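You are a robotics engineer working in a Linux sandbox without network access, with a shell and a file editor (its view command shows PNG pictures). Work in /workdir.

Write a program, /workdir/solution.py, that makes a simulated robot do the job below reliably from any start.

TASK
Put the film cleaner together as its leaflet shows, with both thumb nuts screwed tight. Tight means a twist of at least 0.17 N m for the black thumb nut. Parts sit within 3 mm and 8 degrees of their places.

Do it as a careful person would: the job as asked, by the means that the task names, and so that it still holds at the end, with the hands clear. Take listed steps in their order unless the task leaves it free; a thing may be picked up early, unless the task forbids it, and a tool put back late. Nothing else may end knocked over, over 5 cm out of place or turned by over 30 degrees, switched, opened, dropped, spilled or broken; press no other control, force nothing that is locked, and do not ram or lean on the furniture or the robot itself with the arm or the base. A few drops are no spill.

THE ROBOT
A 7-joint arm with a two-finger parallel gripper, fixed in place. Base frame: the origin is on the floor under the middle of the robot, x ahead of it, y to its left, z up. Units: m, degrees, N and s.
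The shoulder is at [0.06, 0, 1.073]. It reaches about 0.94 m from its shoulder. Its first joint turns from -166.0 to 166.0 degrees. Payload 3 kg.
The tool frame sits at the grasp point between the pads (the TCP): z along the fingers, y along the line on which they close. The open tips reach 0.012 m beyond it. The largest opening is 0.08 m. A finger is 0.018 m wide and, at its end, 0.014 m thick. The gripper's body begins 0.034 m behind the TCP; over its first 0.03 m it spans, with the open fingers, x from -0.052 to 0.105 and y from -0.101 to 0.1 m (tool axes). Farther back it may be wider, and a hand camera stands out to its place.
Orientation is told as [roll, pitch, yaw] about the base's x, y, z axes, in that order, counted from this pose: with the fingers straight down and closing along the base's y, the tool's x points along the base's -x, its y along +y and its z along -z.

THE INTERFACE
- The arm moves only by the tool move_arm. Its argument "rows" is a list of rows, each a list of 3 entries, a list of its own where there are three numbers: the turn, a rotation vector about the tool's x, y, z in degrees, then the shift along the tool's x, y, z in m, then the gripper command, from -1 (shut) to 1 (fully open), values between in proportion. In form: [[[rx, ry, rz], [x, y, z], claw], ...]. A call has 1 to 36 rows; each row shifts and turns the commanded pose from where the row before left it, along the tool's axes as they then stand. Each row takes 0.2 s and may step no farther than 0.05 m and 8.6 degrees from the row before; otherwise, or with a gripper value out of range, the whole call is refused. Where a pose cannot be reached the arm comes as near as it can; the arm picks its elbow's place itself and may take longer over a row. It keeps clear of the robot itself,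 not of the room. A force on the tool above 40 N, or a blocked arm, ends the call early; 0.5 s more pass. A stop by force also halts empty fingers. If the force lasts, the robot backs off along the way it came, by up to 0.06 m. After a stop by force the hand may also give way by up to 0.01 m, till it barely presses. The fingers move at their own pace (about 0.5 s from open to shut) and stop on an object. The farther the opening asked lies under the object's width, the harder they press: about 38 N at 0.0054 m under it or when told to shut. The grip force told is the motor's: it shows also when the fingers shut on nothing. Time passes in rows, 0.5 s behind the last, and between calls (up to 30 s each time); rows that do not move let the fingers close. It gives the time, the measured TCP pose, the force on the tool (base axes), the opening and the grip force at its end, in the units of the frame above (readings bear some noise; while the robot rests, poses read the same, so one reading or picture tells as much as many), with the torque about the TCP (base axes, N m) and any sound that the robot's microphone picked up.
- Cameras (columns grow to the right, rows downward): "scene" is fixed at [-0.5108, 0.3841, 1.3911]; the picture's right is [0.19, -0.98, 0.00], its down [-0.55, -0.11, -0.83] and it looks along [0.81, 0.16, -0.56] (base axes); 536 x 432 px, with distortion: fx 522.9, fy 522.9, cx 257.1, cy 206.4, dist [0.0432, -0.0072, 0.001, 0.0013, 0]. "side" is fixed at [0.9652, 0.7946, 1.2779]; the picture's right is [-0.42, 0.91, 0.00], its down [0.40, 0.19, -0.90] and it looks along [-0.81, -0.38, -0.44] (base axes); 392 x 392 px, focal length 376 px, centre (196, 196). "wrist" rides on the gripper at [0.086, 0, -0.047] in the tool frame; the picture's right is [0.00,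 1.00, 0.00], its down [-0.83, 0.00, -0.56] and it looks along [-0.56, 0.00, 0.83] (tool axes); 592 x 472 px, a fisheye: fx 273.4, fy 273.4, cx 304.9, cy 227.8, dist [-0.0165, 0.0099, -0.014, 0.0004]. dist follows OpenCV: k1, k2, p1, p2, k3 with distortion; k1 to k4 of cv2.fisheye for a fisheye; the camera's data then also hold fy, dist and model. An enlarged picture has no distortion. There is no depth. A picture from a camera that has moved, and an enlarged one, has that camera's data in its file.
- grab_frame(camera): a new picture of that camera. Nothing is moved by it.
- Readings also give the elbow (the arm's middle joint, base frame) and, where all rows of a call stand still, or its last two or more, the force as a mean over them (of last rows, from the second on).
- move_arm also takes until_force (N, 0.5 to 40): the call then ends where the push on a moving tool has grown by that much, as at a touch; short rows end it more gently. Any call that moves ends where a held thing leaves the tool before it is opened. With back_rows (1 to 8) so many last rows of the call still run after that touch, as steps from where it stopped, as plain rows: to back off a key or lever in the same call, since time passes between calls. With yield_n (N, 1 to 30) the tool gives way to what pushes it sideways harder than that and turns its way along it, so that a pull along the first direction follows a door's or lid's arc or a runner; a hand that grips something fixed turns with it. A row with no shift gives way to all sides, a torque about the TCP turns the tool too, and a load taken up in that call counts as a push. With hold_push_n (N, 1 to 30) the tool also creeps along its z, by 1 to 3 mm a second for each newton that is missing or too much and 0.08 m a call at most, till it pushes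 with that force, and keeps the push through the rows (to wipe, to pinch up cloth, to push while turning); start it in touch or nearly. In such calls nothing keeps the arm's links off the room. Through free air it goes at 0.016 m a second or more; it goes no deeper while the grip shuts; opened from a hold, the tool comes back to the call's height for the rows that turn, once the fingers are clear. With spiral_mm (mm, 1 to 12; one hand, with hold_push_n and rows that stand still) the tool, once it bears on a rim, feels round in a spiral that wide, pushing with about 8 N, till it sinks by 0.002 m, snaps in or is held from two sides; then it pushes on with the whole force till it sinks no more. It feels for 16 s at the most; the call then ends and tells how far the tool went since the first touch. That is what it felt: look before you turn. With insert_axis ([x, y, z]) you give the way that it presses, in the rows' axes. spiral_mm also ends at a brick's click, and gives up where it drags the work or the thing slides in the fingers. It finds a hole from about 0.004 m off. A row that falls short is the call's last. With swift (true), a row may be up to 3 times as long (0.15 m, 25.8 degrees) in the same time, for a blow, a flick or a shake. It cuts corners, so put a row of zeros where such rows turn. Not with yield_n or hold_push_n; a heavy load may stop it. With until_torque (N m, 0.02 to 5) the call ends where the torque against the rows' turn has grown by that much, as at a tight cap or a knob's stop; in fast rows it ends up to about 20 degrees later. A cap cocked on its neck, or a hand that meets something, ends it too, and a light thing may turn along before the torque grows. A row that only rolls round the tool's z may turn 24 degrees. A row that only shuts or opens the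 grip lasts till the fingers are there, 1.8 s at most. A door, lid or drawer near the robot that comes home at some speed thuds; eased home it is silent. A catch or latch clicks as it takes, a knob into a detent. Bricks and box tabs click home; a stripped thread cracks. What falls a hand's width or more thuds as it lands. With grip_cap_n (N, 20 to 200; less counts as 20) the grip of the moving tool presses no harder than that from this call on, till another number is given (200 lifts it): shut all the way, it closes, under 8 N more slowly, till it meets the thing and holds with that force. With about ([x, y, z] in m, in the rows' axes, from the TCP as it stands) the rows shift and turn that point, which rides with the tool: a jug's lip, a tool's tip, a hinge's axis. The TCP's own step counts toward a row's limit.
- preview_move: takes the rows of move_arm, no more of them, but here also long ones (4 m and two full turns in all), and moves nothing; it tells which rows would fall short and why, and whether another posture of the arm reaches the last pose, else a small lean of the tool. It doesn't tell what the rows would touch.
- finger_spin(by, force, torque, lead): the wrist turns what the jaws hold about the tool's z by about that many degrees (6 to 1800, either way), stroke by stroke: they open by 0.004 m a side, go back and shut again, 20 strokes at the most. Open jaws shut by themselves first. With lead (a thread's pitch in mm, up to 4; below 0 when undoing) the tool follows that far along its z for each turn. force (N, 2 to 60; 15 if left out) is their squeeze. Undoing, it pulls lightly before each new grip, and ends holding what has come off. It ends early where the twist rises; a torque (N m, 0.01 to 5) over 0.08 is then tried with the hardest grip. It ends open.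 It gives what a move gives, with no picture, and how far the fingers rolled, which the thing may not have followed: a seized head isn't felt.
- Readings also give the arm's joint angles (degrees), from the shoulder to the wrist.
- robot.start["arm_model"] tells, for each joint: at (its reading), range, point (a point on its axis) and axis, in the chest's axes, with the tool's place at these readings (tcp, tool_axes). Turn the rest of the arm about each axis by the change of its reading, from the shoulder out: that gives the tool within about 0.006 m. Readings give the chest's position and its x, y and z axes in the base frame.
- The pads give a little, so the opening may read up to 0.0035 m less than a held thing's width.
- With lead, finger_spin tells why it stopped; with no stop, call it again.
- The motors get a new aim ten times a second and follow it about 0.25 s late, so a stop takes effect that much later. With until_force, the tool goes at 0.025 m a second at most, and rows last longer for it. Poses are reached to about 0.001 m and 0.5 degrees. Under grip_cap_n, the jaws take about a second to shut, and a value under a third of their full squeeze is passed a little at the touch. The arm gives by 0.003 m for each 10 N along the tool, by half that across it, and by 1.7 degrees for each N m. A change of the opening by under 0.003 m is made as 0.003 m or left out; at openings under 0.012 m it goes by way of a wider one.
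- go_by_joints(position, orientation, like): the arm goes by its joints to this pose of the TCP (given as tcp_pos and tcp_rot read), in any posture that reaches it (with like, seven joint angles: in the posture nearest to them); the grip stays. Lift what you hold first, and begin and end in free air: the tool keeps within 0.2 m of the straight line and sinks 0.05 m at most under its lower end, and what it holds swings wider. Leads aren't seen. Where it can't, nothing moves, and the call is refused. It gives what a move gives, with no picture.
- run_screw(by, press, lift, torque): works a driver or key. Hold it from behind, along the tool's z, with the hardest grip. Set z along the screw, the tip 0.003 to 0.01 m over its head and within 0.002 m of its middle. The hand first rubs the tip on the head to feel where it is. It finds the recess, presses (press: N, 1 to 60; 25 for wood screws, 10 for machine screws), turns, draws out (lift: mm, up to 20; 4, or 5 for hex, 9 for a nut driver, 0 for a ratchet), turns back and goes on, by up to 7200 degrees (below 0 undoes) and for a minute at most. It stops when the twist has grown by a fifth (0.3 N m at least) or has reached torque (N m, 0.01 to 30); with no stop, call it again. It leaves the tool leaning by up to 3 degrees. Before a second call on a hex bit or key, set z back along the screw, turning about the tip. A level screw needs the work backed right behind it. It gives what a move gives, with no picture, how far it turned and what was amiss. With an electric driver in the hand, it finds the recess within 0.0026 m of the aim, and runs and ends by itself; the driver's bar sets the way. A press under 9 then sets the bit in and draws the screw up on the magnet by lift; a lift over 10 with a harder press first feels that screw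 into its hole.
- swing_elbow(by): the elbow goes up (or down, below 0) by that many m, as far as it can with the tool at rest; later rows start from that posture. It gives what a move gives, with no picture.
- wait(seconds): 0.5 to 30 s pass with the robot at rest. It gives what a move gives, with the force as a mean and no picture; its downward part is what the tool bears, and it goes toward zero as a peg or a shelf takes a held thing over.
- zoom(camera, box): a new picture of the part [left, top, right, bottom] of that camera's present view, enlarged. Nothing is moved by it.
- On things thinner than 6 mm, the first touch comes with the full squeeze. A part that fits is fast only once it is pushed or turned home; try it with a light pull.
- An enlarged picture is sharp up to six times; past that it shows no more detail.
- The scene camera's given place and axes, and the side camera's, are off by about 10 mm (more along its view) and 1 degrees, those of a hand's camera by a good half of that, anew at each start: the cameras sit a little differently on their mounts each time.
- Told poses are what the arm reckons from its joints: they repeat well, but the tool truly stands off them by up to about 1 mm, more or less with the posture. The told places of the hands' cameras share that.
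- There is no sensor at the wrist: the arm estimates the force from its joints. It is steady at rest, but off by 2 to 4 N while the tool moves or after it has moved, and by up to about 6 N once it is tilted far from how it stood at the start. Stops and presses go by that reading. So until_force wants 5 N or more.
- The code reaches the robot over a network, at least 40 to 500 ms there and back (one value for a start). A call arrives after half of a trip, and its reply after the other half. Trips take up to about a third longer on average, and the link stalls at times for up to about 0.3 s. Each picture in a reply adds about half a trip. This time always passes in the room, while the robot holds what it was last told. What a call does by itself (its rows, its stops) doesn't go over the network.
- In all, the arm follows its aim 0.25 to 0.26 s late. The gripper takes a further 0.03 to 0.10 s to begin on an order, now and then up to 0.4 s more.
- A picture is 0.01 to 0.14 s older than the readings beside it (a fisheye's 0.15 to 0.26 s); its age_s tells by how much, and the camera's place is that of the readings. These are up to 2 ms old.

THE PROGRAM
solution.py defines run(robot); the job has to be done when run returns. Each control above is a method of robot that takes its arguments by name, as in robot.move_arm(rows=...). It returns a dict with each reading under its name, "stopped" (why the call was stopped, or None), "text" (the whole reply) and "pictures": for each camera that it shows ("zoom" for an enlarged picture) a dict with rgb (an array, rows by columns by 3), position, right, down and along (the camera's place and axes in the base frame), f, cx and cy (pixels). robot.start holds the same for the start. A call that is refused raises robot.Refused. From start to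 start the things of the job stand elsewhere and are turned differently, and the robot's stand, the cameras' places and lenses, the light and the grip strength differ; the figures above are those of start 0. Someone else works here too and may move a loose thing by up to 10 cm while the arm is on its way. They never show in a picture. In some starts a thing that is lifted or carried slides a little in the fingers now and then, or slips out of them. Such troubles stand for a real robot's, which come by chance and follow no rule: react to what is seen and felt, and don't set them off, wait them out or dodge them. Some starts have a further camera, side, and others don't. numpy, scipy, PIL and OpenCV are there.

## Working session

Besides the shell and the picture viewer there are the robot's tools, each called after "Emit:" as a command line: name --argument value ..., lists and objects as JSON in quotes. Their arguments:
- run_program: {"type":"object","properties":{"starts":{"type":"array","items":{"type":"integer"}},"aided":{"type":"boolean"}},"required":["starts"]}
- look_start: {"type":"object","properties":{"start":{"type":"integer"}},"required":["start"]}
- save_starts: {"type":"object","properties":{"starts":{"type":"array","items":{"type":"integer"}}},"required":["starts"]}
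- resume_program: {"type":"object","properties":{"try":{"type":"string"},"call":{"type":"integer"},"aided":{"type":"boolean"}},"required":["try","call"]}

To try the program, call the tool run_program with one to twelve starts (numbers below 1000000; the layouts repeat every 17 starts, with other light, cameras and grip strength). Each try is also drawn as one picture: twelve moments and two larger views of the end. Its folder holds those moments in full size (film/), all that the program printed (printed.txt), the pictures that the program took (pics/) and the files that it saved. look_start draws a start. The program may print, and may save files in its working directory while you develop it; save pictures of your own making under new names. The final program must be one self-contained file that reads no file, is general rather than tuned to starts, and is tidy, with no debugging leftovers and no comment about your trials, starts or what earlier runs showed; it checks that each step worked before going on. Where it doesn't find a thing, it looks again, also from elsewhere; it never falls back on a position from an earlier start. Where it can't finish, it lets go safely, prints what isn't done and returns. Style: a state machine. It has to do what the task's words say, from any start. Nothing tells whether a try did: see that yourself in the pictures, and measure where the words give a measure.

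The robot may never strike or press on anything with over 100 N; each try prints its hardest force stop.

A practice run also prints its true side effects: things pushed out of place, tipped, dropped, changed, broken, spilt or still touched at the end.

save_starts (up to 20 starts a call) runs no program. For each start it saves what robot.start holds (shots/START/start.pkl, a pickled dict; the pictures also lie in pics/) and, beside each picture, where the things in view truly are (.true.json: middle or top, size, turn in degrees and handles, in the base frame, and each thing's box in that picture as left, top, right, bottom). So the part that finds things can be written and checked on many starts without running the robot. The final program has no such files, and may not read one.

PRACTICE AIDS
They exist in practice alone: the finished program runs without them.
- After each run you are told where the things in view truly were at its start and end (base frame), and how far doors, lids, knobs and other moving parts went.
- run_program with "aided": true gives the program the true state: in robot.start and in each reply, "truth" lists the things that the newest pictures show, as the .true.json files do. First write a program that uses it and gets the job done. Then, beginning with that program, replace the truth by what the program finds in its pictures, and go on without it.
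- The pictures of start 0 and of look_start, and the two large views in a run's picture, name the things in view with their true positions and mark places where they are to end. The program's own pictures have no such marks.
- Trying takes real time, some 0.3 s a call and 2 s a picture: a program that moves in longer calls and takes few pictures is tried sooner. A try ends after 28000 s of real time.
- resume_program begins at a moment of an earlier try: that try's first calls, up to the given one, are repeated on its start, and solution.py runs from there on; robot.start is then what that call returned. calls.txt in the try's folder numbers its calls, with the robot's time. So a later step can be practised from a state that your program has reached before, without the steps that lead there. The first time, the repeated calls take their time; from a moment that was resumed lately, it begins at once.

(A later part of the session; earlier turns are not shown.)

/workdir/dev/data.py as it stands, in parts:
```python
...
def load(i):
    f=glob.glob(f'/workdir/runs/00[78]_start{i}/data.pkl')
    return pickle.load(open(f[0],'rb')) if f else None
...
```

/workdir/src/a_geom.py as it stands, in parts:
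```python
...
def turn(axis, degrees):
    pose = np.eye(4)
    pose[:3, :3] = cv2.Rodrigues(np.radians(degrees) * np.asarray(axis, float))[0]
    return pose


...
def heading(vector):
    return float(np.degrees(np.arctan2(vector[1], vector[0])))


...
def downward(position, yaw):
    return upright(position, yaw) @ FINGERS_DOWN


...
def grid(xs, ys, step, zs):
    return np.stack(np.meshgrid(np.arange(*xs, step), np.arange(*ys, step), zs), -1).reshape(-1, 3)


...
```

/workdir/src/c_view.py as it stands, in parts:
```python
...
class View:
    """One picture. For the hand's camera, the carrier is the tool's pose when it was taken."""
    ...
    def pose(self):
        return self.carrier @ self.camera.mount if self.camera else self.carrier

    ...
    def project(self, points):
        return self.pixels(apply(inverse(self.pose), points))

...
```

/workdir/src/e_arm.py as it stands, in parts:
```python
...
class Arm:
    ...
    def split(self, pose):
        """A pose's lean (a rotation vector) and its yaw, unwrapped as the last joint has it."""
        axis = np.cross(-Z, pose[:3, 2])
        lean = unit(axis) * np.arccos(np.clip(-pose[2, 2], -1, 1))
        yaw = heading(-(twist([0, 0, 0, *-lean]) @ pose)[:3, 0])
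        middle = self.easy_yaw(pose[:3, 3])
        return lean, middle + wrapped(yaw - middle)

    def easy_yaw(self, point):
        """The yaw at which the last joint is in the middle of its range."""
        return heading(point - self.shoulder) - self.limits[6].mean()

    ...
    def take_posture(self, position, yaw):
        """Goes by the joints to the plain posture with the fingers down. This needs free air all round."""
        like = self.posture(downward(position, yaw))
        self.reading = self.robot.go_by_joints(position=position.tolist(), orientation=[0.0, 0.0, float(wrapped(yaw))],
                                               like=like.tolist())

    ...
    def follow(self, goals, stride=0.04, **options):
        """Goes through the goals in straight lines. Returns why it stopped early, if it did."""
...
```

Emit:
save_starts --starts '[100,101,102,103,104,105,106,107,108,109,110,111,112,113,114,115,116,117,118,119]'

```text
shots/100: start.pkl, pics/000_scene.true.json, pics/000_wrist.true.json, pics/000_side.true.json
shots/101: start.pkl, pics/000_scene.true.json, pics/000_wrist.true.json, pics/000_side.true.json
shots/102: start.pkl, pics/000_scene.true.json, pics/000_wrist.true.json, pics/000_side.true.json
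shots/103: start.pkl, pics/000_scene.true.json, pics/000_wrist.true.json, pics/000_side.true.json
shots/104: start.pkl, pics/000_scene.true.json, pics/000_wrist.true.json, pics/000_side.true.json
shots/105: start.pkl, pics/000_scene.true.json, pics/000_wrist.true.json, pics/000_side.true.json
shots/106: start.pkl, pics/000_scene.true.json, pics/000_wrist.true.json, pics/000_side.true.json
shots/107: start.pkl, pics/000_scene.true.json, pics/000_wrist.true.json, pics/000_side.true.json
shots/108: start.pkl, pics/000_scene.true.json, pics/000_wrist.true.json, pics/000_side.true.json
shots/109: start.pkl, pics/000_scene.true.json, pics/000_wrist.true.json, pics/000_side.true.json
shots/110: start.pkl, pics/000_scene.true.json, pics/000_wrist.true.json, pics/000_side.true.json
shots/111: start.pkl, pics/000_scene.true.json, pics/000_wrist.true.json, pics/000_side.true.json
shots/112: start.pkl, pics/000_scene.true.json, pics/000_wrist.true.json, pics/000_side.true.json
shots/113: start.pkl, pics/000_scene.true.json, pics/000_wrist.true.json, pics/000_side.true.json
shots/114: start.pkl, pics/000_scene.true.json, pics/000_wrist.true.json, pics/000_side.true.json
shots/115: start.pkl, pics/000_scene.true.json, pics/000_wrist.true.json, pics/000_side.true.json
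shots/116: start.pkl, pics/000_scene.true.json, pics/000_wrist.true.json, pics/000_side.true.json
shots/117: start.pkl, pics/000_scene.true.json, pics/000_wrist.true.json, pics/000_side.true.json
shots/118: start.pkl, pics/000_scene.true.json, pics/000_wrist.true.json, pics/000_side.true.json
shots/119: start.pkl, pics/000_scene.true.json, pics/000_wrist.true.json, pics/000_side.true.json
```

```bash
cd /workdir && cat > dev/postures.py <<'E'
import glob,pickle,numpy as np,sys
np.set_printoptions(precision=0,suppress=True,linewidth=200,floatmode='fixed')
for f in sorted(glob.glob('shots/*/start.pkl'),key=lambda f:int(f.split('/')[1])):
    if int(f.split('/')[1])<int(sys.argv[1]): continue
    s=pickle.load(open(f,'rb')); p=np.array(s['tcp_pos']); J=np.array(s['joint angles'])
    if abs(J[2])>12 or abs(J[0])>100: print(f.split('/')[1],J,p*1000,'r',round(np.hypot(p[0]-.06,p[1]),2),'bearing',round(np.degrees(np.arctan2(p[1],p[0]-.06))),np.array(s['tcp_rot']),list(s['pictures']))
E
python3 dev/postures.py 100
cat > dev/x_post.py <<'E'
exec(open('/workdir/dev/hook.py').read())
def run(robot):
    arm=Arm(robot)
    def show(t): print(t,np.array(arm.reading['joint angles']),np.array(arm.reading['tcp_pos'])*1000,arm.reading['elbow'][2],arm.reading['t'])
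    show('start')
    bearing=heading(arm.pose[:3,3]-arm.shoulder)
    def spot(r,z,b=85): return np.r_[arm.shoulder[:2]+r*turn(Z,b)[:2,0],z]
    def tryit(p,tag):
        try: arm.take_posture(p,arm.easy_yaw(p)); show(tag); return True
        except robot.Refused as e: print(tag,'refused',e); return False
    for r,z in ((0.62,1.10),(0.55,1.07),(0.48,1.07),(0.42,1.07),(0.42,1.15),(0.35,1.15)):
        if tryit(spot(r,z),f'{r} {z}'): break
    else:
        for k in range(3):
            arm.reading=robot.swing_elbow(by=0.4); show('swing'); print(arm.reading['text'][-200:])
    for r in (0.7,0.4,0.7):
        p=spot(r,1.07); arm.follow([downward(p,arm.easy_yaw(p))]); show(f'follow {r}')
E
cp dev/x_post.py solution.py
```

```text
101 [ 63. -26.  36. 144.  17.  59.  86.] [ -15.  410. 1049.] r 0.42 bearing 100 [0. 0. 0.] ['scene', 'wrist', 'side']
107 [ 65. -15.  21. 133.   6.  61.  83.] [  78.  469. 1075.] r 0.47 bearing 88 [ 0.  0. -0.] ['scene', 'wrist', 'side']
114 [ 42. -16.  56. 120.  14.  70.  92.] [ -57.  496. 1122.] r 0.51 bearing 103 [0. 0. 0.] ['scene', 'wrist', 'side']
117 [ 56. -34.  35. 135.  19.  75.  81.] [   2.  404. 1142.] r 0.41 bearing 98 [0. 0. 0.] ['scene', 'wrist', 'side']
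118 [ 73. -26.  30. 141.  14.  63.  93.] [ -51.  404. 1080.] r 0.42 bearing 105 [0. 0. 0.] ['scene', 'wrist', 'side']
119 [ 50. -14.  49. 117.  11.  72.  95.] [ -62.  498. 1146.] r 0.51 bearing 104 [ 0. -0.  0.] ['scene', 'wrist', 'side']
```

Emit:
resume_program --try "027_start51" --call 4 --aided true

```text
start 51: the program ran to its end; ended at 13 s after 12 calls; force stops 0; side effects: none; picture: runs/029_start51/film.png
truly, at the start (base frame, m): white adhesive roll middle [0.416, 0.41, 0.753], turned 164.0 degrees; blue tacky roll middle [0.206, 0.491, 0.751], turned 61.0 degrees; blue tacky roll middle [0.046, 0.614, 0.751], turned -174.0 degrees; white adhesive roll middle [0.263, 0.729, 0.753], turned 165.0 degrees; red pressure block middle [0.132, 0.715, 0.752], turned -130.0 degrees; red pressure block middle [0.411, 0.763, 0.752], turned -79.0 degrees; yellow bridge middle [0.104, 0.648, 0.744], turned 8.0 degrees; black thumb nut middle [0.242, 0.405, 0.747], turned -66.0 degrees; black thumb nut middle [0.367, 0.694, 0.747], turned 90.0 degrees; purple blade fuse middle [-0.135, 0.414, 0.755], turned 0.0 degrees; purple blade fuse middle [-0.135, 0.448, 0.755], turned 0.0 degrees; purple blade fuse middle [-0.135, 0.482, 0.755], turned 0.0 degrees; brass thumb nut middle [-0.225, 0.41, 0.747], turned 0.0 degrees; purple blade fuse middle [-0.135, 0.516, 0.755], turned 0.0 degrees; brass thumb nut middle [-0.295, 0.41, 0.747], turned 0.0 degrees; green driver card middle [-0.122, 0.571, 0.766], turned 0.0 degrees
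truly, at the end (base frame, m): white adhesive roll middle [0.416, 0.41, 0.753], turned 164.0 degrees; blue tacky roll middle [0.206, 0.491, 0.751], turned 61.0 degrees; blue tacky roll middle [0.046, 0.614, 0.751], turned -174.0 degrees; white adhesive roll middle [0.263, 0.729, 0.753], turned 165.0 degrees; red pressure block middle [0.132, 0.715, 0.752], turned -130.0 degrees; red pressure block middle [0.411, 0.763, 0.752], turned -79.0 degrees; yellow bridge middle [0.104, 0.648, 0.744], turned 8.0 degrees; black thumb nut middle [0.242, 0.405, 0.747], turned -66.0 degrees; black thumb nut middle [0.367, 0.694, 0.747], turned 90.0 degrees; green driver card middle [-0.122, 0.571, 0.766], turned 0.0 degrees; green driver card middle [-0.122, 0.605, 0.766], turned 0.0 degrees; purple blade fuse middle [-0.135, 0.516, 0.755], turned 0.0 degrees; purple blade fuse middle [-0.135, 0.482, 0.755], turned 0.0 degrees; blue pattern card middle [-0.122, 0.639, 0.766], turned 0.0 degrees; purple blade fuse middle [-0.135, 0.448, 0.755], turned 0.0 degrees; purple blade fuse middle [-0.135, 0.414, 0.755], turned 0.0 degrees
start [ 63.9 -41.4  44.5 134.4  28.2  79.3  94.6] [-141.4  351.2 1141.4] 1.3491 3.0
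0.62 1.1 refused it found no way there; nothing moved
0.55 1.07 refused it found no way there; nothing moved
0.48 1.07 refused it found no way there; nothing moved
0.42 1.07 refused it found no way there; nothing moved
0.42 1.15 refused it found no way there; nothing moved
0.35 1.15 refused it found no way there; nothing moved
swing [ 63.9 -41.4  44.5 134.4  28.2  79.3  94.6] [-141.4  351.2 1141.4] 1.3491 5.0
 79.3, 94.6]
elbow: [-0.064, -0.1229, 1.3491]
out of reach, approached as far as the arm can: row 1
chest position: [0.0001, 0.0, 1.073]
chest axes: [[1.0, 0.0, 0.0], [0.0, 1.0, 0.0], [0.0, 0.0, 1.0]]
swing [ 63.9 -41.4  44.5 134.4  28.2  79.3  94.6] [-141.4  351.2 1141.4] 1.3491 6.0
 79.3, 94.6]
elbow: [-0.064, -0.1229, 1.3491]
out of reach, approached as far as the arm can: row 1
chest position: [0.0001, 0.0, 1.073]
chest axes: [[1.0, 0.0, 0.0], [0.0, 1.0, 0.0], [0.0, 0.0, 1.0]]
swing [ 63.9 -41.4  44.5 134.4  28.2  79.3  94.6] [-141.4  351.2 1141.4] 1.3491 7.0
 79.3, 94.6]
elbow: [-0.064, -0.1229, 1.3491]
out of reach, approached as far as the arm can: row 1
chest position: [0.0001, 0.0, 1.073]
chest axes: [[1.0, 0.0, 0.0], [0.0, 1.0, 0.0], [0.0, 0.0, 1.0]]
follow 0.7 [ -7.2 -79.1  64.2 114.4  68.3 108.3  -6.7] [ -22.2  509.2 1108.6] 1.1679 10.8
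follow 0.4 [ -6.8 -79.1  64.1 114.9  68.2 108.0  -7.7] [ -21.3  507.1 1108.8] 1.168 11.7
follow 0.7 [ -7.1 -79.0  64.2 114.7  68.2 108.0  -7.7] [ -20.3  508.3 1108.9] 1.169 12.6
```

Emit:
resume_program --try "027_start51" --call 5 --aided true

```text
start 51: the program ran to its end; ended at 16 s after 12 calls; force stops 0; side effects: none; picture: runs/030_start51/film.png
truly, at the start (base frame, m): white adhesive roll middle [0.416, 0.41, 0.753], turned 164.0 degrees; blue tacky roll middle [0.206, 0.491, 0.751], turned 61.0 degrees; blue tacky roll middle [0.046, 0.614, 0.751], turned -174.0 degrees; white adhesive roll middle [0.263, 0.729, 0.753], turned 165.0 degrees; red pressure block middle [0.132, 0.715, 0.752], turned -130.0 degrees; red pressure block middle [0.411, 0.763, 0.752], turned -79.0 degrees; yellow bridge middle [0.104, 0.648, 0.744], turned 8.0 degrees; black thumb nut middle [0.242, 0.405, 0.747], turned -66.0 degrees; black thumb nut middle [0.367, 0.694, 0.747], turned 90.0 degrees; purple blade fuse middle [-0.135, 0.414, 0.755], turned 0.0 degrees; purple blade fuse middle [-0.135, 0.448, 0.755], turned 0.0 degrees; purple blade fuse middle [-0.135, 0.482, 0.755], turned 0.0 degrees; brass thumb nut middle [-0.225, 0.41, 0.747], turned 0.0 degrees; purple blade fuse middle [-0.135, 0.516, 0.755], turned 0.0 degrees; brass thumb nut middle [-0.295, 0.41, 0.747], turned 0.0 degrees; green driver card middle [-0.122, 0.571, 0.766], turned 0.0 degrees
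truly, at the end (base frame, m): white adhesive roll middle [0.416, 0.41, 0.753], turned 164.0 degrees; blue tacky roll middle [0.206, 0.491, 0.751], turned 61.0 degrees; blue tacky roll middle [0.046, 0.614, 0.751], turned -174.0 degrees; white adhesive roll middle [0.263, 0.729, 0.753], turned 165.0 degrees; red pressure block middle [0.132, 0.715, 0.752], turned -130.0 degrees; red pressure block middle [0.411, 0.763, 0.752], turned -79.0 degrees; yellow bridge middle [0.104, 0.648, 0.744], turned 8.0 degrees; black thumb nut middle [0.242, 0.405, 0.747], turned -66.0 degrees; black thumb nut middle [0.367, 0.694, 0.747], turned 90.0 degrees; green driver card middle [-0.122, 0.571, 0.766], turned 0.0 degrees; green driver card middle [-0.122, 0.605, 0.766], turned 0.0 degrees; purple blade fuse middle [-0.135, 0.482, 0.755], turned 0.0 degrees; purple blade fuse middle [-0.135, 0.516, 0.755], turned 0.0 degrees; purple blade fuse middle [-0.135, 0.448, 0.755], turned 0.0 degrees; purple blade fuse middle [-0.135, 0.414, 0.755], turned 0.0 degrees; blue pattern card middle [-0.122, 0.639, 0.766], turned 0.0 degrees
start [ -6.3 -76.9  66.5 113.0  68.0 105.7 -13.4] [ -34.0  519.8 1102.7] 1.1769 8.7
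0.62 1.1 refused it found no way there; nothing moved
0.55 1.07 refused it found no way there; nothing moved
0.48 1.07 refused it found no way there; nothing moved
0.42 1.07 refused it found no way there; nothing moved
0.42 1.15 refused it found no way there; nothing moved
0.35 1.15 refused it found no way there; nothing moved
swing [ -6.3 -76.9  66.5 113.0  68.0 105.6 -13.2] [ -34.3  519.8 1102.8] 1.1769 10.7
105.6, -13.2]
elbow: [-0.2301, 0.108, 1.1769]
out of reach, approached as far as the arm can: row 1
chest position: [0.0001, 0.0, 1.073]
chest axes: [[1.0, 0.0, 0.0], [0.0, 1.0, 0.0], [0.0, 0.0, 1.0]]
swing [ -6.3 -76.9  66.5 113.0  68.0 105.6 -13.2] [ -34.3  519.8 1102.8] 1.1769 11.7
105.6, -13.2]
elbow: [-0.2301, 0.108, 1.1769]
out of reach, approached as far as the arm can: row 1
chest position: [0.0001, 0.0, 1.073]
chest axes: [[1.0, 0.0, 0.0], [0.0, 1.0, 0.0], [0.0, 0.0, 1.0]]
swing [ -6.3 -76.9  66.5 113.0  68.0 105.6 -13.2] [ -34.3  519.8 1102.8] 1.1769 12.6
105.6, -13.2]
elbow: [-0.2301, 0.108, 1.1769]
out of reach, approached as far as the arm can: row 1
chest position: [0.0001, 0.0, 1.073]
chest axes: [[1.0, 0.0, 0.0], [0.0, 1.0, 0.0], [0.0, 0.0, 1.0]]
follow 0.7 [ -6.3 -76.9  66.5 113.0  68.0 105.6 -13.2] [ -34.3  519.8 1102.8] 1.1769 13.5
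follow 0.4 [ -7.0 -83.7  62.8 119.7  70.1 109.8 -34.5] [  -4.1  490.7 1095.5] 1.145 14.8
follow 0.7 [ -7.2 -83.5  62.9 119.4  70.1 109.7 -34.4] [  -3.1  492.1 1095.7] 1.146 15.7
```

```bash
cd /workdir && cp dev/wrapper.py solution.py; ls runs/029_start51/film; python3 - <<'E'
import cv2,numpy as np,json,glob
a=[cv2.imread(f'runs/027_start51/pics/000_{n}.png') for n in ('scene','side')]+[cv2.imread(f'runs/027_start51/pics/{n}.png') for n in ('010_scene','012_side')]
a=[cv2.resize(i,(int(i.shape[1]*560/i.shape[0]),560)) for i in a]
cv2.imwrite('pics/a.png',np.vstack([np.hstack(a[:2]),np.hstack(a[2:])]))
for n in ('scene','side'): print(json.load(open(f'runs/027_start51/pics/000_{n}.json'))['position'])
import pickle
for k in list(range(0,17))+[101,107,114,117,118,119]:
    s=pickle.load(open(f'shots/{k}/start.pkl','rb')); print(k,np.round(s['pictures']['scene']['position'],2),end='; ')
print(s.keys()); print(s['text'][:1500])
E
```

```text
00_0s.png
01_0s.png
02_5s.png
03_5s.png
04_5s.png
05_5s.png
06_11s.png
07_11s.png
08_11s.png
09_11s.png
10_13s.png
11_13s.png
[0.6066, 0.2296, 1.6534]
[-0.6013, 0.1492, 1.1294]
0 [-0.51  0.38  1.39]; 1 [1.   0.08 1.51]; 2 [0.31 0.45 1.63]; 3 [-0.51  0.16  1.43]; 4 [1.05 0.1  1.79]; 5 [-0.41  0.45  1.36]; 6 [-0.35  0.29  1.47]; 7 [-0.14  0.02  1.6 ]; 8 [ 0.87 -0.41  1.56]; 9 [ 0.49 -0.38  1.89]; 10 [0.74 0.15 1.62]; 11 [0.77 0.17 1.52]; 12 [0.78 0.27 1.5 ]; 13 [-0.1   0.47  1.47]; 14 [-0.32  0.33  1.59]; 15 [0.72 0.18 1.55]; 16 [0.72 0.09 1.63]; 101 [0.77 0.09 1.59]; 107 [ 0.47 -0.21  1.54]; 114 [ 0.83 -0.02  1.81]; 117 [-0.41  0.21  1.4 ]; 118 [0.8  0.16 1.59]; 119 [0.81 0.23 1.52]; dict_keys(['stopped', 'text', 't', 'tcp_pos', 'tcp_rot', 'wrist_force', 'torque', 'finger_gap', 'grip_force', 'joint angles', 'elbow', 'chest position', 'chest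 axes', 'pictures', 'arm_model'])
t: 0.0
tcp_pos: [-0.062, 0.4983, 1.1461]
tcp_rot: [0.0, -0.1, 0.1]
wrist_force: [0.0, 0.0, 0.0]
torque: [0.0, 0.0, 0.0]
finger_gap: 0.08
grip_force: 0.1
joint angles: [50.3, -13.5, 49.2, 116.9, 10.6, 72.3, 95.4]
elbow: [-0.0019, 0.0239, 1.393]
chest position: [-0.0001, -0.0, 1.073]
chest axes: [[1.0, 0.0004, 0.0], [-0.0004, 1.0, 0.0], [0.0, 0.0, 1.0]]
```

View /workdir/pics/a.png

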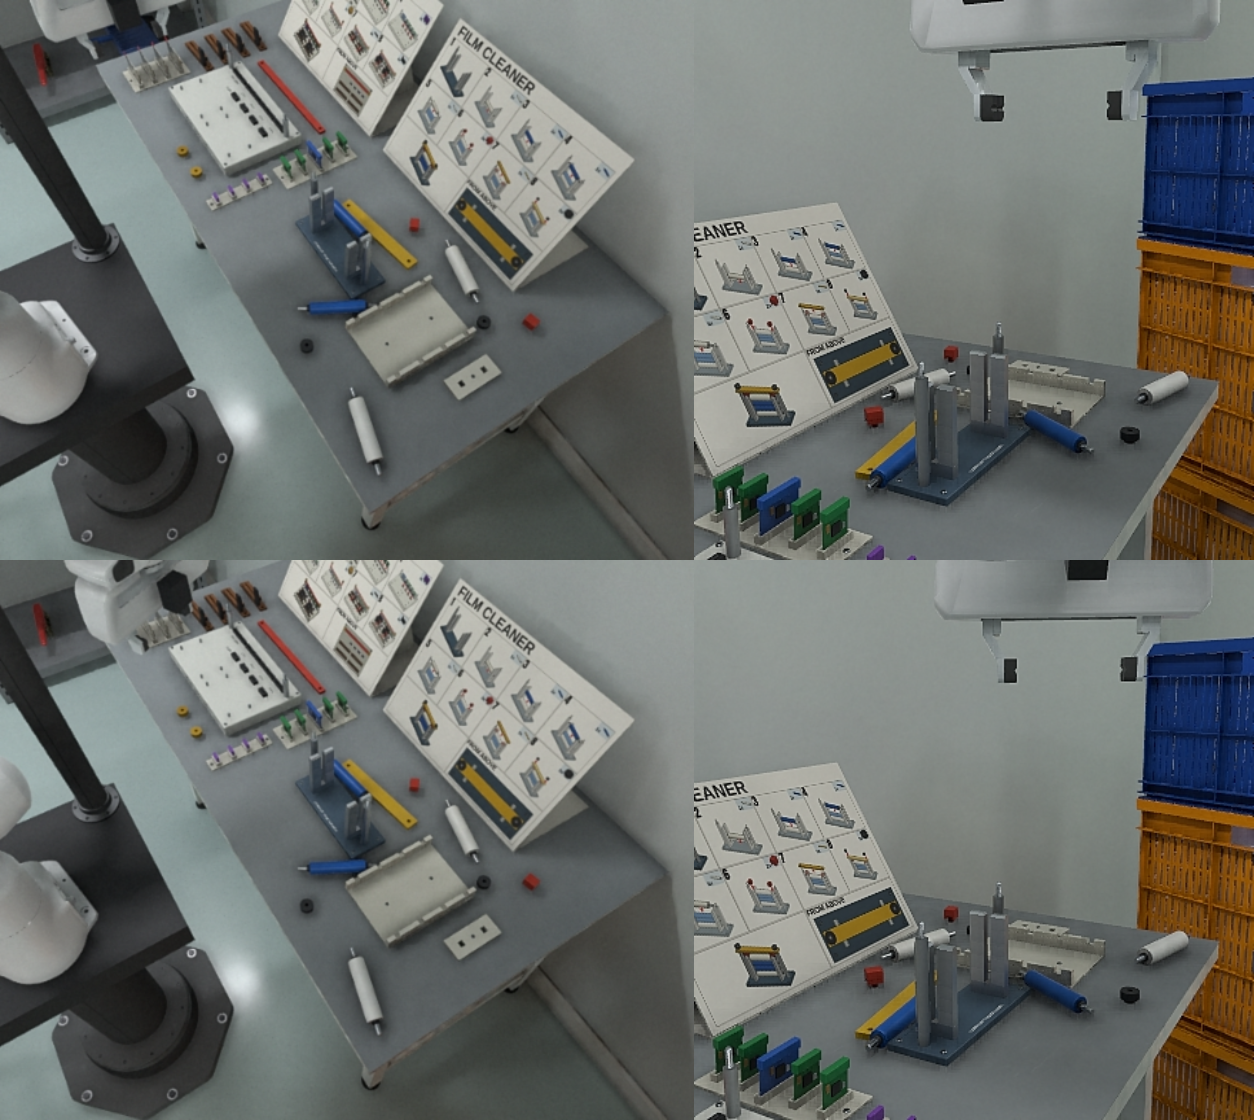

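View /workdir/runs/029_start51/film.png

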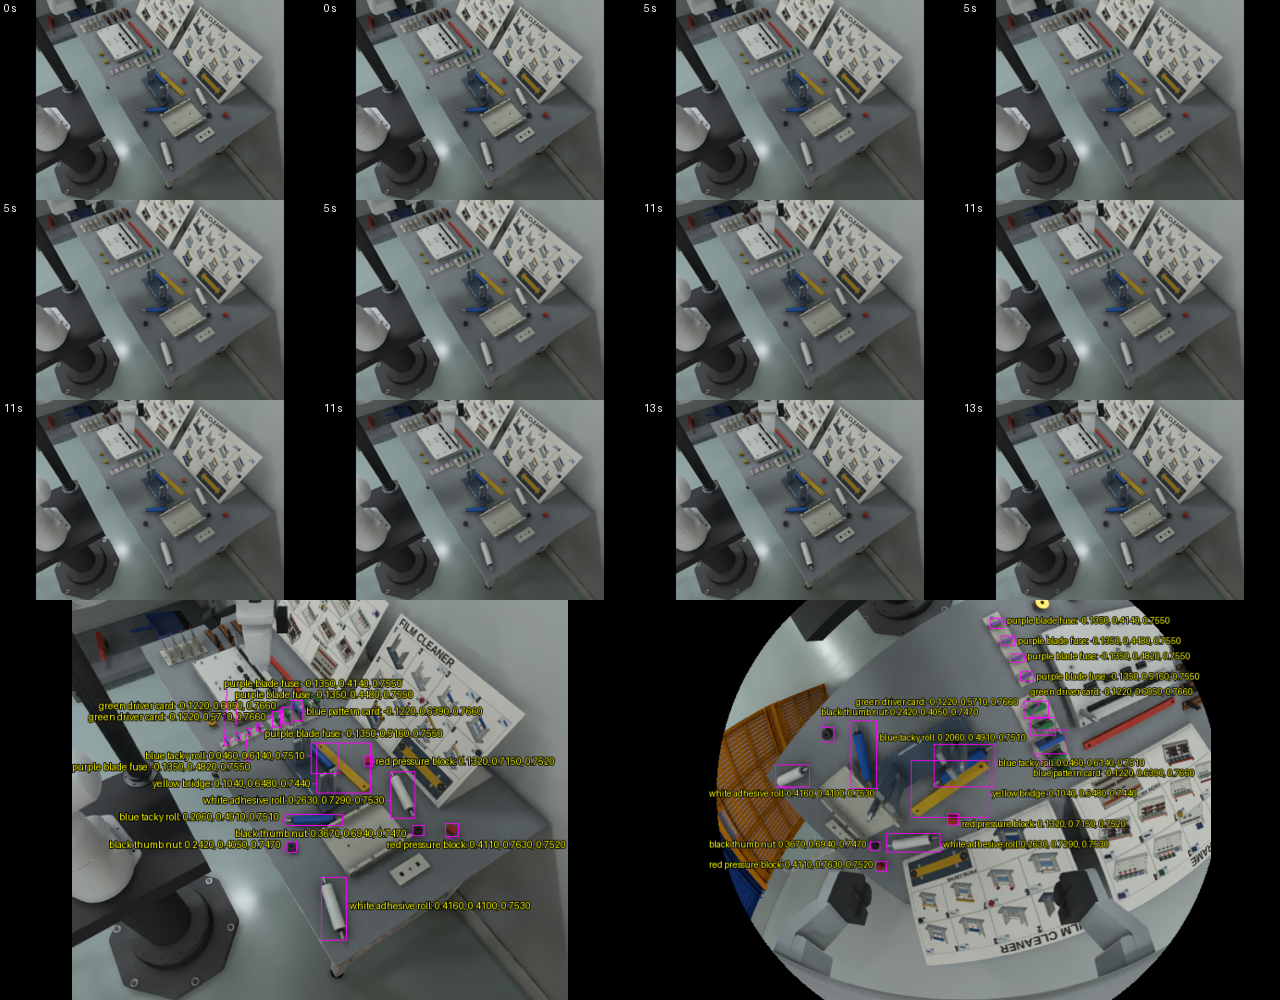

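```bash
cd /workdir && python3 - <<'E'
import cv2,numpy as np,json,glob
ks=[101,107,114,117,118,119,4,11,3,0,16,10,15,6,9,2]
a=[]
for k in ks:
    i=cv2.imread(f'shots/{k}/pics/000_scene.png'); i=cv2.resize(i,(360,290),interpolation=cv2.INTER_AREA); cv2.putText(i,str(k),(5,280),0,.6,(0,255,255),2); a.append(i)
cv2.imwrite('pics/b.png',np.vstack([np.hstack(a[j:j+4]) for j in range(0,16,4)]))
E
```

```text
(no output)
```

View /workdir/pics/b.png

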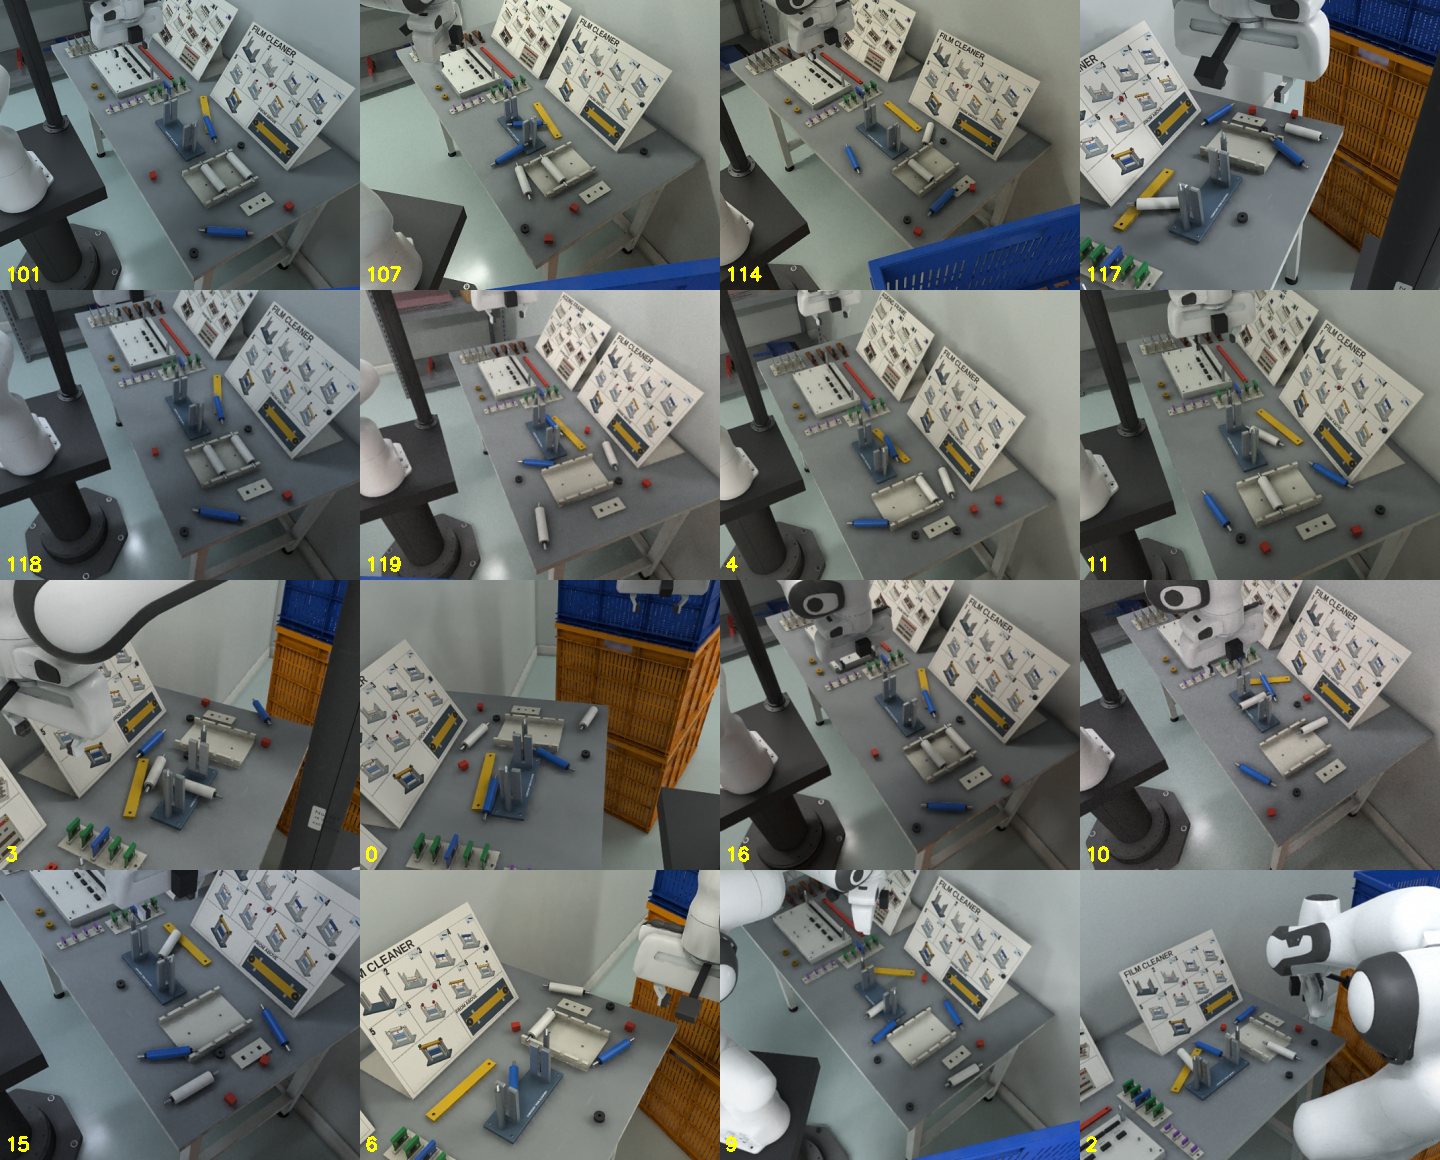

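```bash
cd /workdir && cat > dev/mast.py <<'E'
import glob,pickle,cv2,sys
for _f in sorted(glob.glob('/workdir/src/*.py')): exec(compile(open(_f).read(),_f,'exec'))
np.set_printoptions(precision=3,suppress=True,linewidth=200)
def hit(k,u,v,z=0.745):
    p=pickle.load(open(f'shots/{k}/start.pkl','rb'))['pictures']['scene']; view=View(p)
    g=grid((-0.4,0.3),(-0.1,0.4),0.002,[z]); px=view.project(g); H,W=p['rgb'].shape[:2]
    return g[np.argmin(np.linalg.norm(px-[u/360*W,v/290*H],axis=1))]
for k,u,v in ((101,55,125),(118,71,391-290),(119,425-360,424-290),(4,743-720,402-290),(11,1131-1080,429-290),(16,778-720,704-580),(10,1123-1080,717-580),(114,745-720,172)): print(k,hit(k,u,v))
E
python3 dev/mast.py
```

```text
101 [-0.162  0.154  0.745]
118 [-0.224  0.186  0.745]
119 [-0.116  0.184  0.745]
4 [-0.3    0.154  0.745]
11 [-0.142  0.15   0.745]
16 [-0.144  0.176  0.745]
10 [-0.07   0.182  0.745]
114 [-0.114  0.178  0.745]
```

```bash
cd /workdir && ls && wc -l src/*.py && cat src/e_arm.py
```

```text
dev
pics
runs
shots
solution.py
src
start0
   221 src/a_geom.py
   184 src/b_models.py
   145 src/c_view.py
   108 src/d0_fit.py
   327 src/d1_find.py
   174 src/e_arm.py
   415 src/f_plan.py
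   529 src/g_job.py
  2103 total


# ---------------------------------------------------------------- the arm

ARM_LENGTH, WRIST_BACK, WRIST_ASIDE = 0.719, 0.207, 0.088


class Setback(Exception):
    """A step did not work; the state machine decides what to do about it."""


class Arm:
    """Moves in base-frame poses. Every move starts from the measured pose, so that errors do not add up."""

    def __init__(self, robot):
        self.robot = robot
        self.reading = robot.start
        self.claw = 1.0
        model = robot.start["arm_model"]
        chest = shift(*robot.start["chest position"])
        chest[:3, :3] = np.transpose(robot.start["chest axes"])
        self.joint_points = apply(chest, model["point"])
        self.joint_axes = unit(np.array(model["axis"]) @ chest[:3, :3].T)
        self.rest_angles = np.array(model["at"])
        self.limits = np.array(model["range"])
        self.rest_pose = self.pose
        self.shoulder = self.joint_points[0]

    @property
    def pose(self):
        pose = shift(*self.reading["tcp_pos"])
        pose[:3, :3] = Rotation.from_euler("xyz", self.reading["tcp_rot"], degrees=True).as_matrix()
        return pose @ FINGERS_DOWN

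    @property
    def gap(self):
        return self.reading["finger_gap"]

    @property
    def force(self):
        return np.array(self.reading["wrist_force"])

    def forward(self, angles):
        """The tool's pose at these joint angles, its Jacobian, and where the joints are."""
        chain, points, axes = np.eye(4), [], []
        for point, axis, angle in zip(self.joint_points, self.joint_axes, angles - self.rest_angles):
            points.append(apply(chain, point))
            axes.append(chain[:3, :3] @ axis)
            link = turn(axis, angle)
            link[:3, 3] = point - link[:3, :3] @ point
            chain = chain @ link
        tool = chain @ self.rest_pose
        return tool, np.c_[np.cross(axes, tool[:3, 3] - points), axes].T, points

    def split(self, pose):
        """A pose's lean (a rotation vector) and its yaw, unwrapped as the last joint has it."""
        axis = np.cross(-Z, pose[:3, 2])
        lean = unit(axis) * np.arccos(np.clip(-pose[2, 2], -1, 1))
        yaw = heading(-(twist([0, 0, 0, *-lean]) @ pose)[:3, 0])
        middle = self.easy_yaw(pose[:3, 3])
        return lean, middle + wrapped(yaw - middle)

    def easy_yaw(self, point):
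        """The yaw at which the last joint is in the middle of its range."""
        return heading(point - self.shoulder) - self.limits[6].mean()

    def off_centre(self, pose):
        return self.easy_yaw(pose[:3, 3]) - self.split(pose)[1]

    def beyond(self, pose):
        """A quick test for poses that are too far off for the outstretched arm."""
        x, y, z = apply(inverse(pose), self.shoulder)
        return np.hypot(z + WRIST_BACK, np.hypot(x, y) - WRIST_ASIDE) > ARM_LENGTH

    def comfortable(self, point):
        """The point at the same height and bearing that is at an easy distance."""
        return np.r_[self.shoulder[:2] + 0.55 * unit(point[:2] - self.shoulder[:2]), point[2]]

    def posture(self, pose):
        """The joint angles of the plain, elbow-up posture at a pose, or None if there is none."""
        bearing = heading(pose[:3, 3] - self.shoulder)
        angles = np.array([bearing, 30.0, 0.0, 115.0, 0.0, 35.0, bearing - self.split(pose)[1]])
        ease = np.array([1.0, 1.0, 0.3, 1.0, 0.3, 1.0, 1.0])
        for _ in range(20):
            tool, jacobian, _ = self.forward(angles)
            error = np.r_[pose[:3, 3] - tool[:3, 3], tool[:3, :3] @ np.radians(rotation_between(tool, pose))]
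            if np.abs(error).max() < 1e-3:
                return angles
            step = ease * jacobian.T.dot(np.linalg.solve(jacobian * ease @ jacobian.T + 2e-5 * np.eye(6), error))
            angles = angles + np.degrees(step) / max(1.0, np.abs(step).max() / 0.5)
        return None

    def forearm(self, pose):
        """Where the wrist and the elbow are at a pose, or None if it is not well within reach."""
        angles = self.posture(pose)
        if angles is None or np.any(angles - self.limits[:, 0] < [5, 5, 5, 25, 15, 8, 14]) \
                or np.any(self.limits[:, 1] - angles < [5, 5, 5, 3, 15, 8, 14]):
            return None
        joints = self.forward(angles)[2]
        return joints[5], joints[3]

    def twisted(self):
        """Whether the joints have drifted far from the plain posture."""
        angles = self.posture(self.pose)
        return angles is None or np.abs(angles - self.reading["joint angles"]).max() > 55

    def lift_elbow(self):
        joints = self.forearm(self.pose)
        if joints is not None and joints[1][2] > self.reading["elbow"][2] + 0.012:
            self.reading = self.robot.swing_elbow(by=0.4)

    def take_posture(self, position, yaw):
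        """Goes by the joints to the plain posture with the fingers down. This needs free air all round."""
        like = self.posture(downward(position, yaw))
        self.reading = self.robot.go_by_joints(position=position.tolist(), orientation=[0.0, 0.0, float(wrapped(yaw))],
                                               like=like.tolist())

    def between(self, start, end, stride=0.04):
        """Poses from start to end, no more than one row apart."""
        (lean0, yaw0), (lean1, yaw1) = self.split(start), self.split(end)
        angle = np.hypot(np.degrees(np.linalg.norm(lean1 - lean0)), yaw1 - yaw0)
        if angle_between(start, end) < 3.0:
            yaw1, angle = yaw0 + wrapped(yaw1 - yaw0), 0.0
        count = int(max(distance(start, end) / stride, angle / 7.0)) + 1
        return [twist([*(start[:3, 3] * (1 - s) + end[:3, 3] * s), *(lean0 * (1 - s) + lean1 * s)])
                @ downward(np.zeros(3), yaw0 * (1 - s) + yaw1 * s)
                for s in np.arange(1, count + 1) / count]

    def send(self, rows, **options):
        self.reading = self.robot.move_arm(rows=rows, **options)
        return self.reading["stopped"]

    def still(self, count=1):
        return [[[0.0, 0.0, 0.0], [0.0, 0.0, 0.0], self.claw]] * count

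    def follow(self, goals, stride=0.04, **options):
        """Goes through the goals in straight lines. Returns why it stopped early, if it did."""
        poses = [self.pose]
        for goal in goals:
            if distance(poses[-1], goal) > 0.0003 or angle_between(poses[-1], goal) > 0.3:
                poses += self.between(poses[-1], goal, stride) + [goal]
        rows = [[rotation_between(a, b).tolist(), (inverse(a) @ b)[:3, 3].tolist(), self.claw]
                for a, b in itertools.pairwise(poses)]
        for first in range(0, len(rows), 36):
            stopped = self.send(rows[first:first + 36], **options)
            aim = poses[min(first + 36, len(rows))]
            if stopped or distance(aim, self.pose) > 0.008 or angle_between(aim, self.pose) > 4:
                return stopped or "it fell short"
        return None

    def go(self, *goals, stride=0.04, **options):
        stopped = self.follow(goals, stride, **options)
        if stopped:
            raise Setback(f"the arm stopped: {stopped}")

    def open_to(self, gap):
        self.claw = float(np.clip(gap / 0.04 - 1, -1, 1))
        self.send(self.still())

    def shut(self, force):
        self.claw = -1.0
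        self.send(self.still(), grip_cap_n=force)
        self.send(self.still())

    def roll(self, degrees, count=1, **options):
        """Turns the downward tool about its own axis, row by row. Returns the twist against that turn."""
        self.send([[[0.0, 0.0, degrees], [0.0, 0.0, 0.0], self.claw]] * count, **options)
        return self.reading["torque"][2]

    def spin(self, degrees, torque):
        """Screws down what is between the jaws. Returns why it stopped early, if it did."""
        self.reading = self.robot.finger_spin(by=degrees, force=20, torque=torque, lead=1000 * THREAD_PITCH)
        self.claw = self.gap / 0.04 - 1
        return self.reading["stopped"]
```

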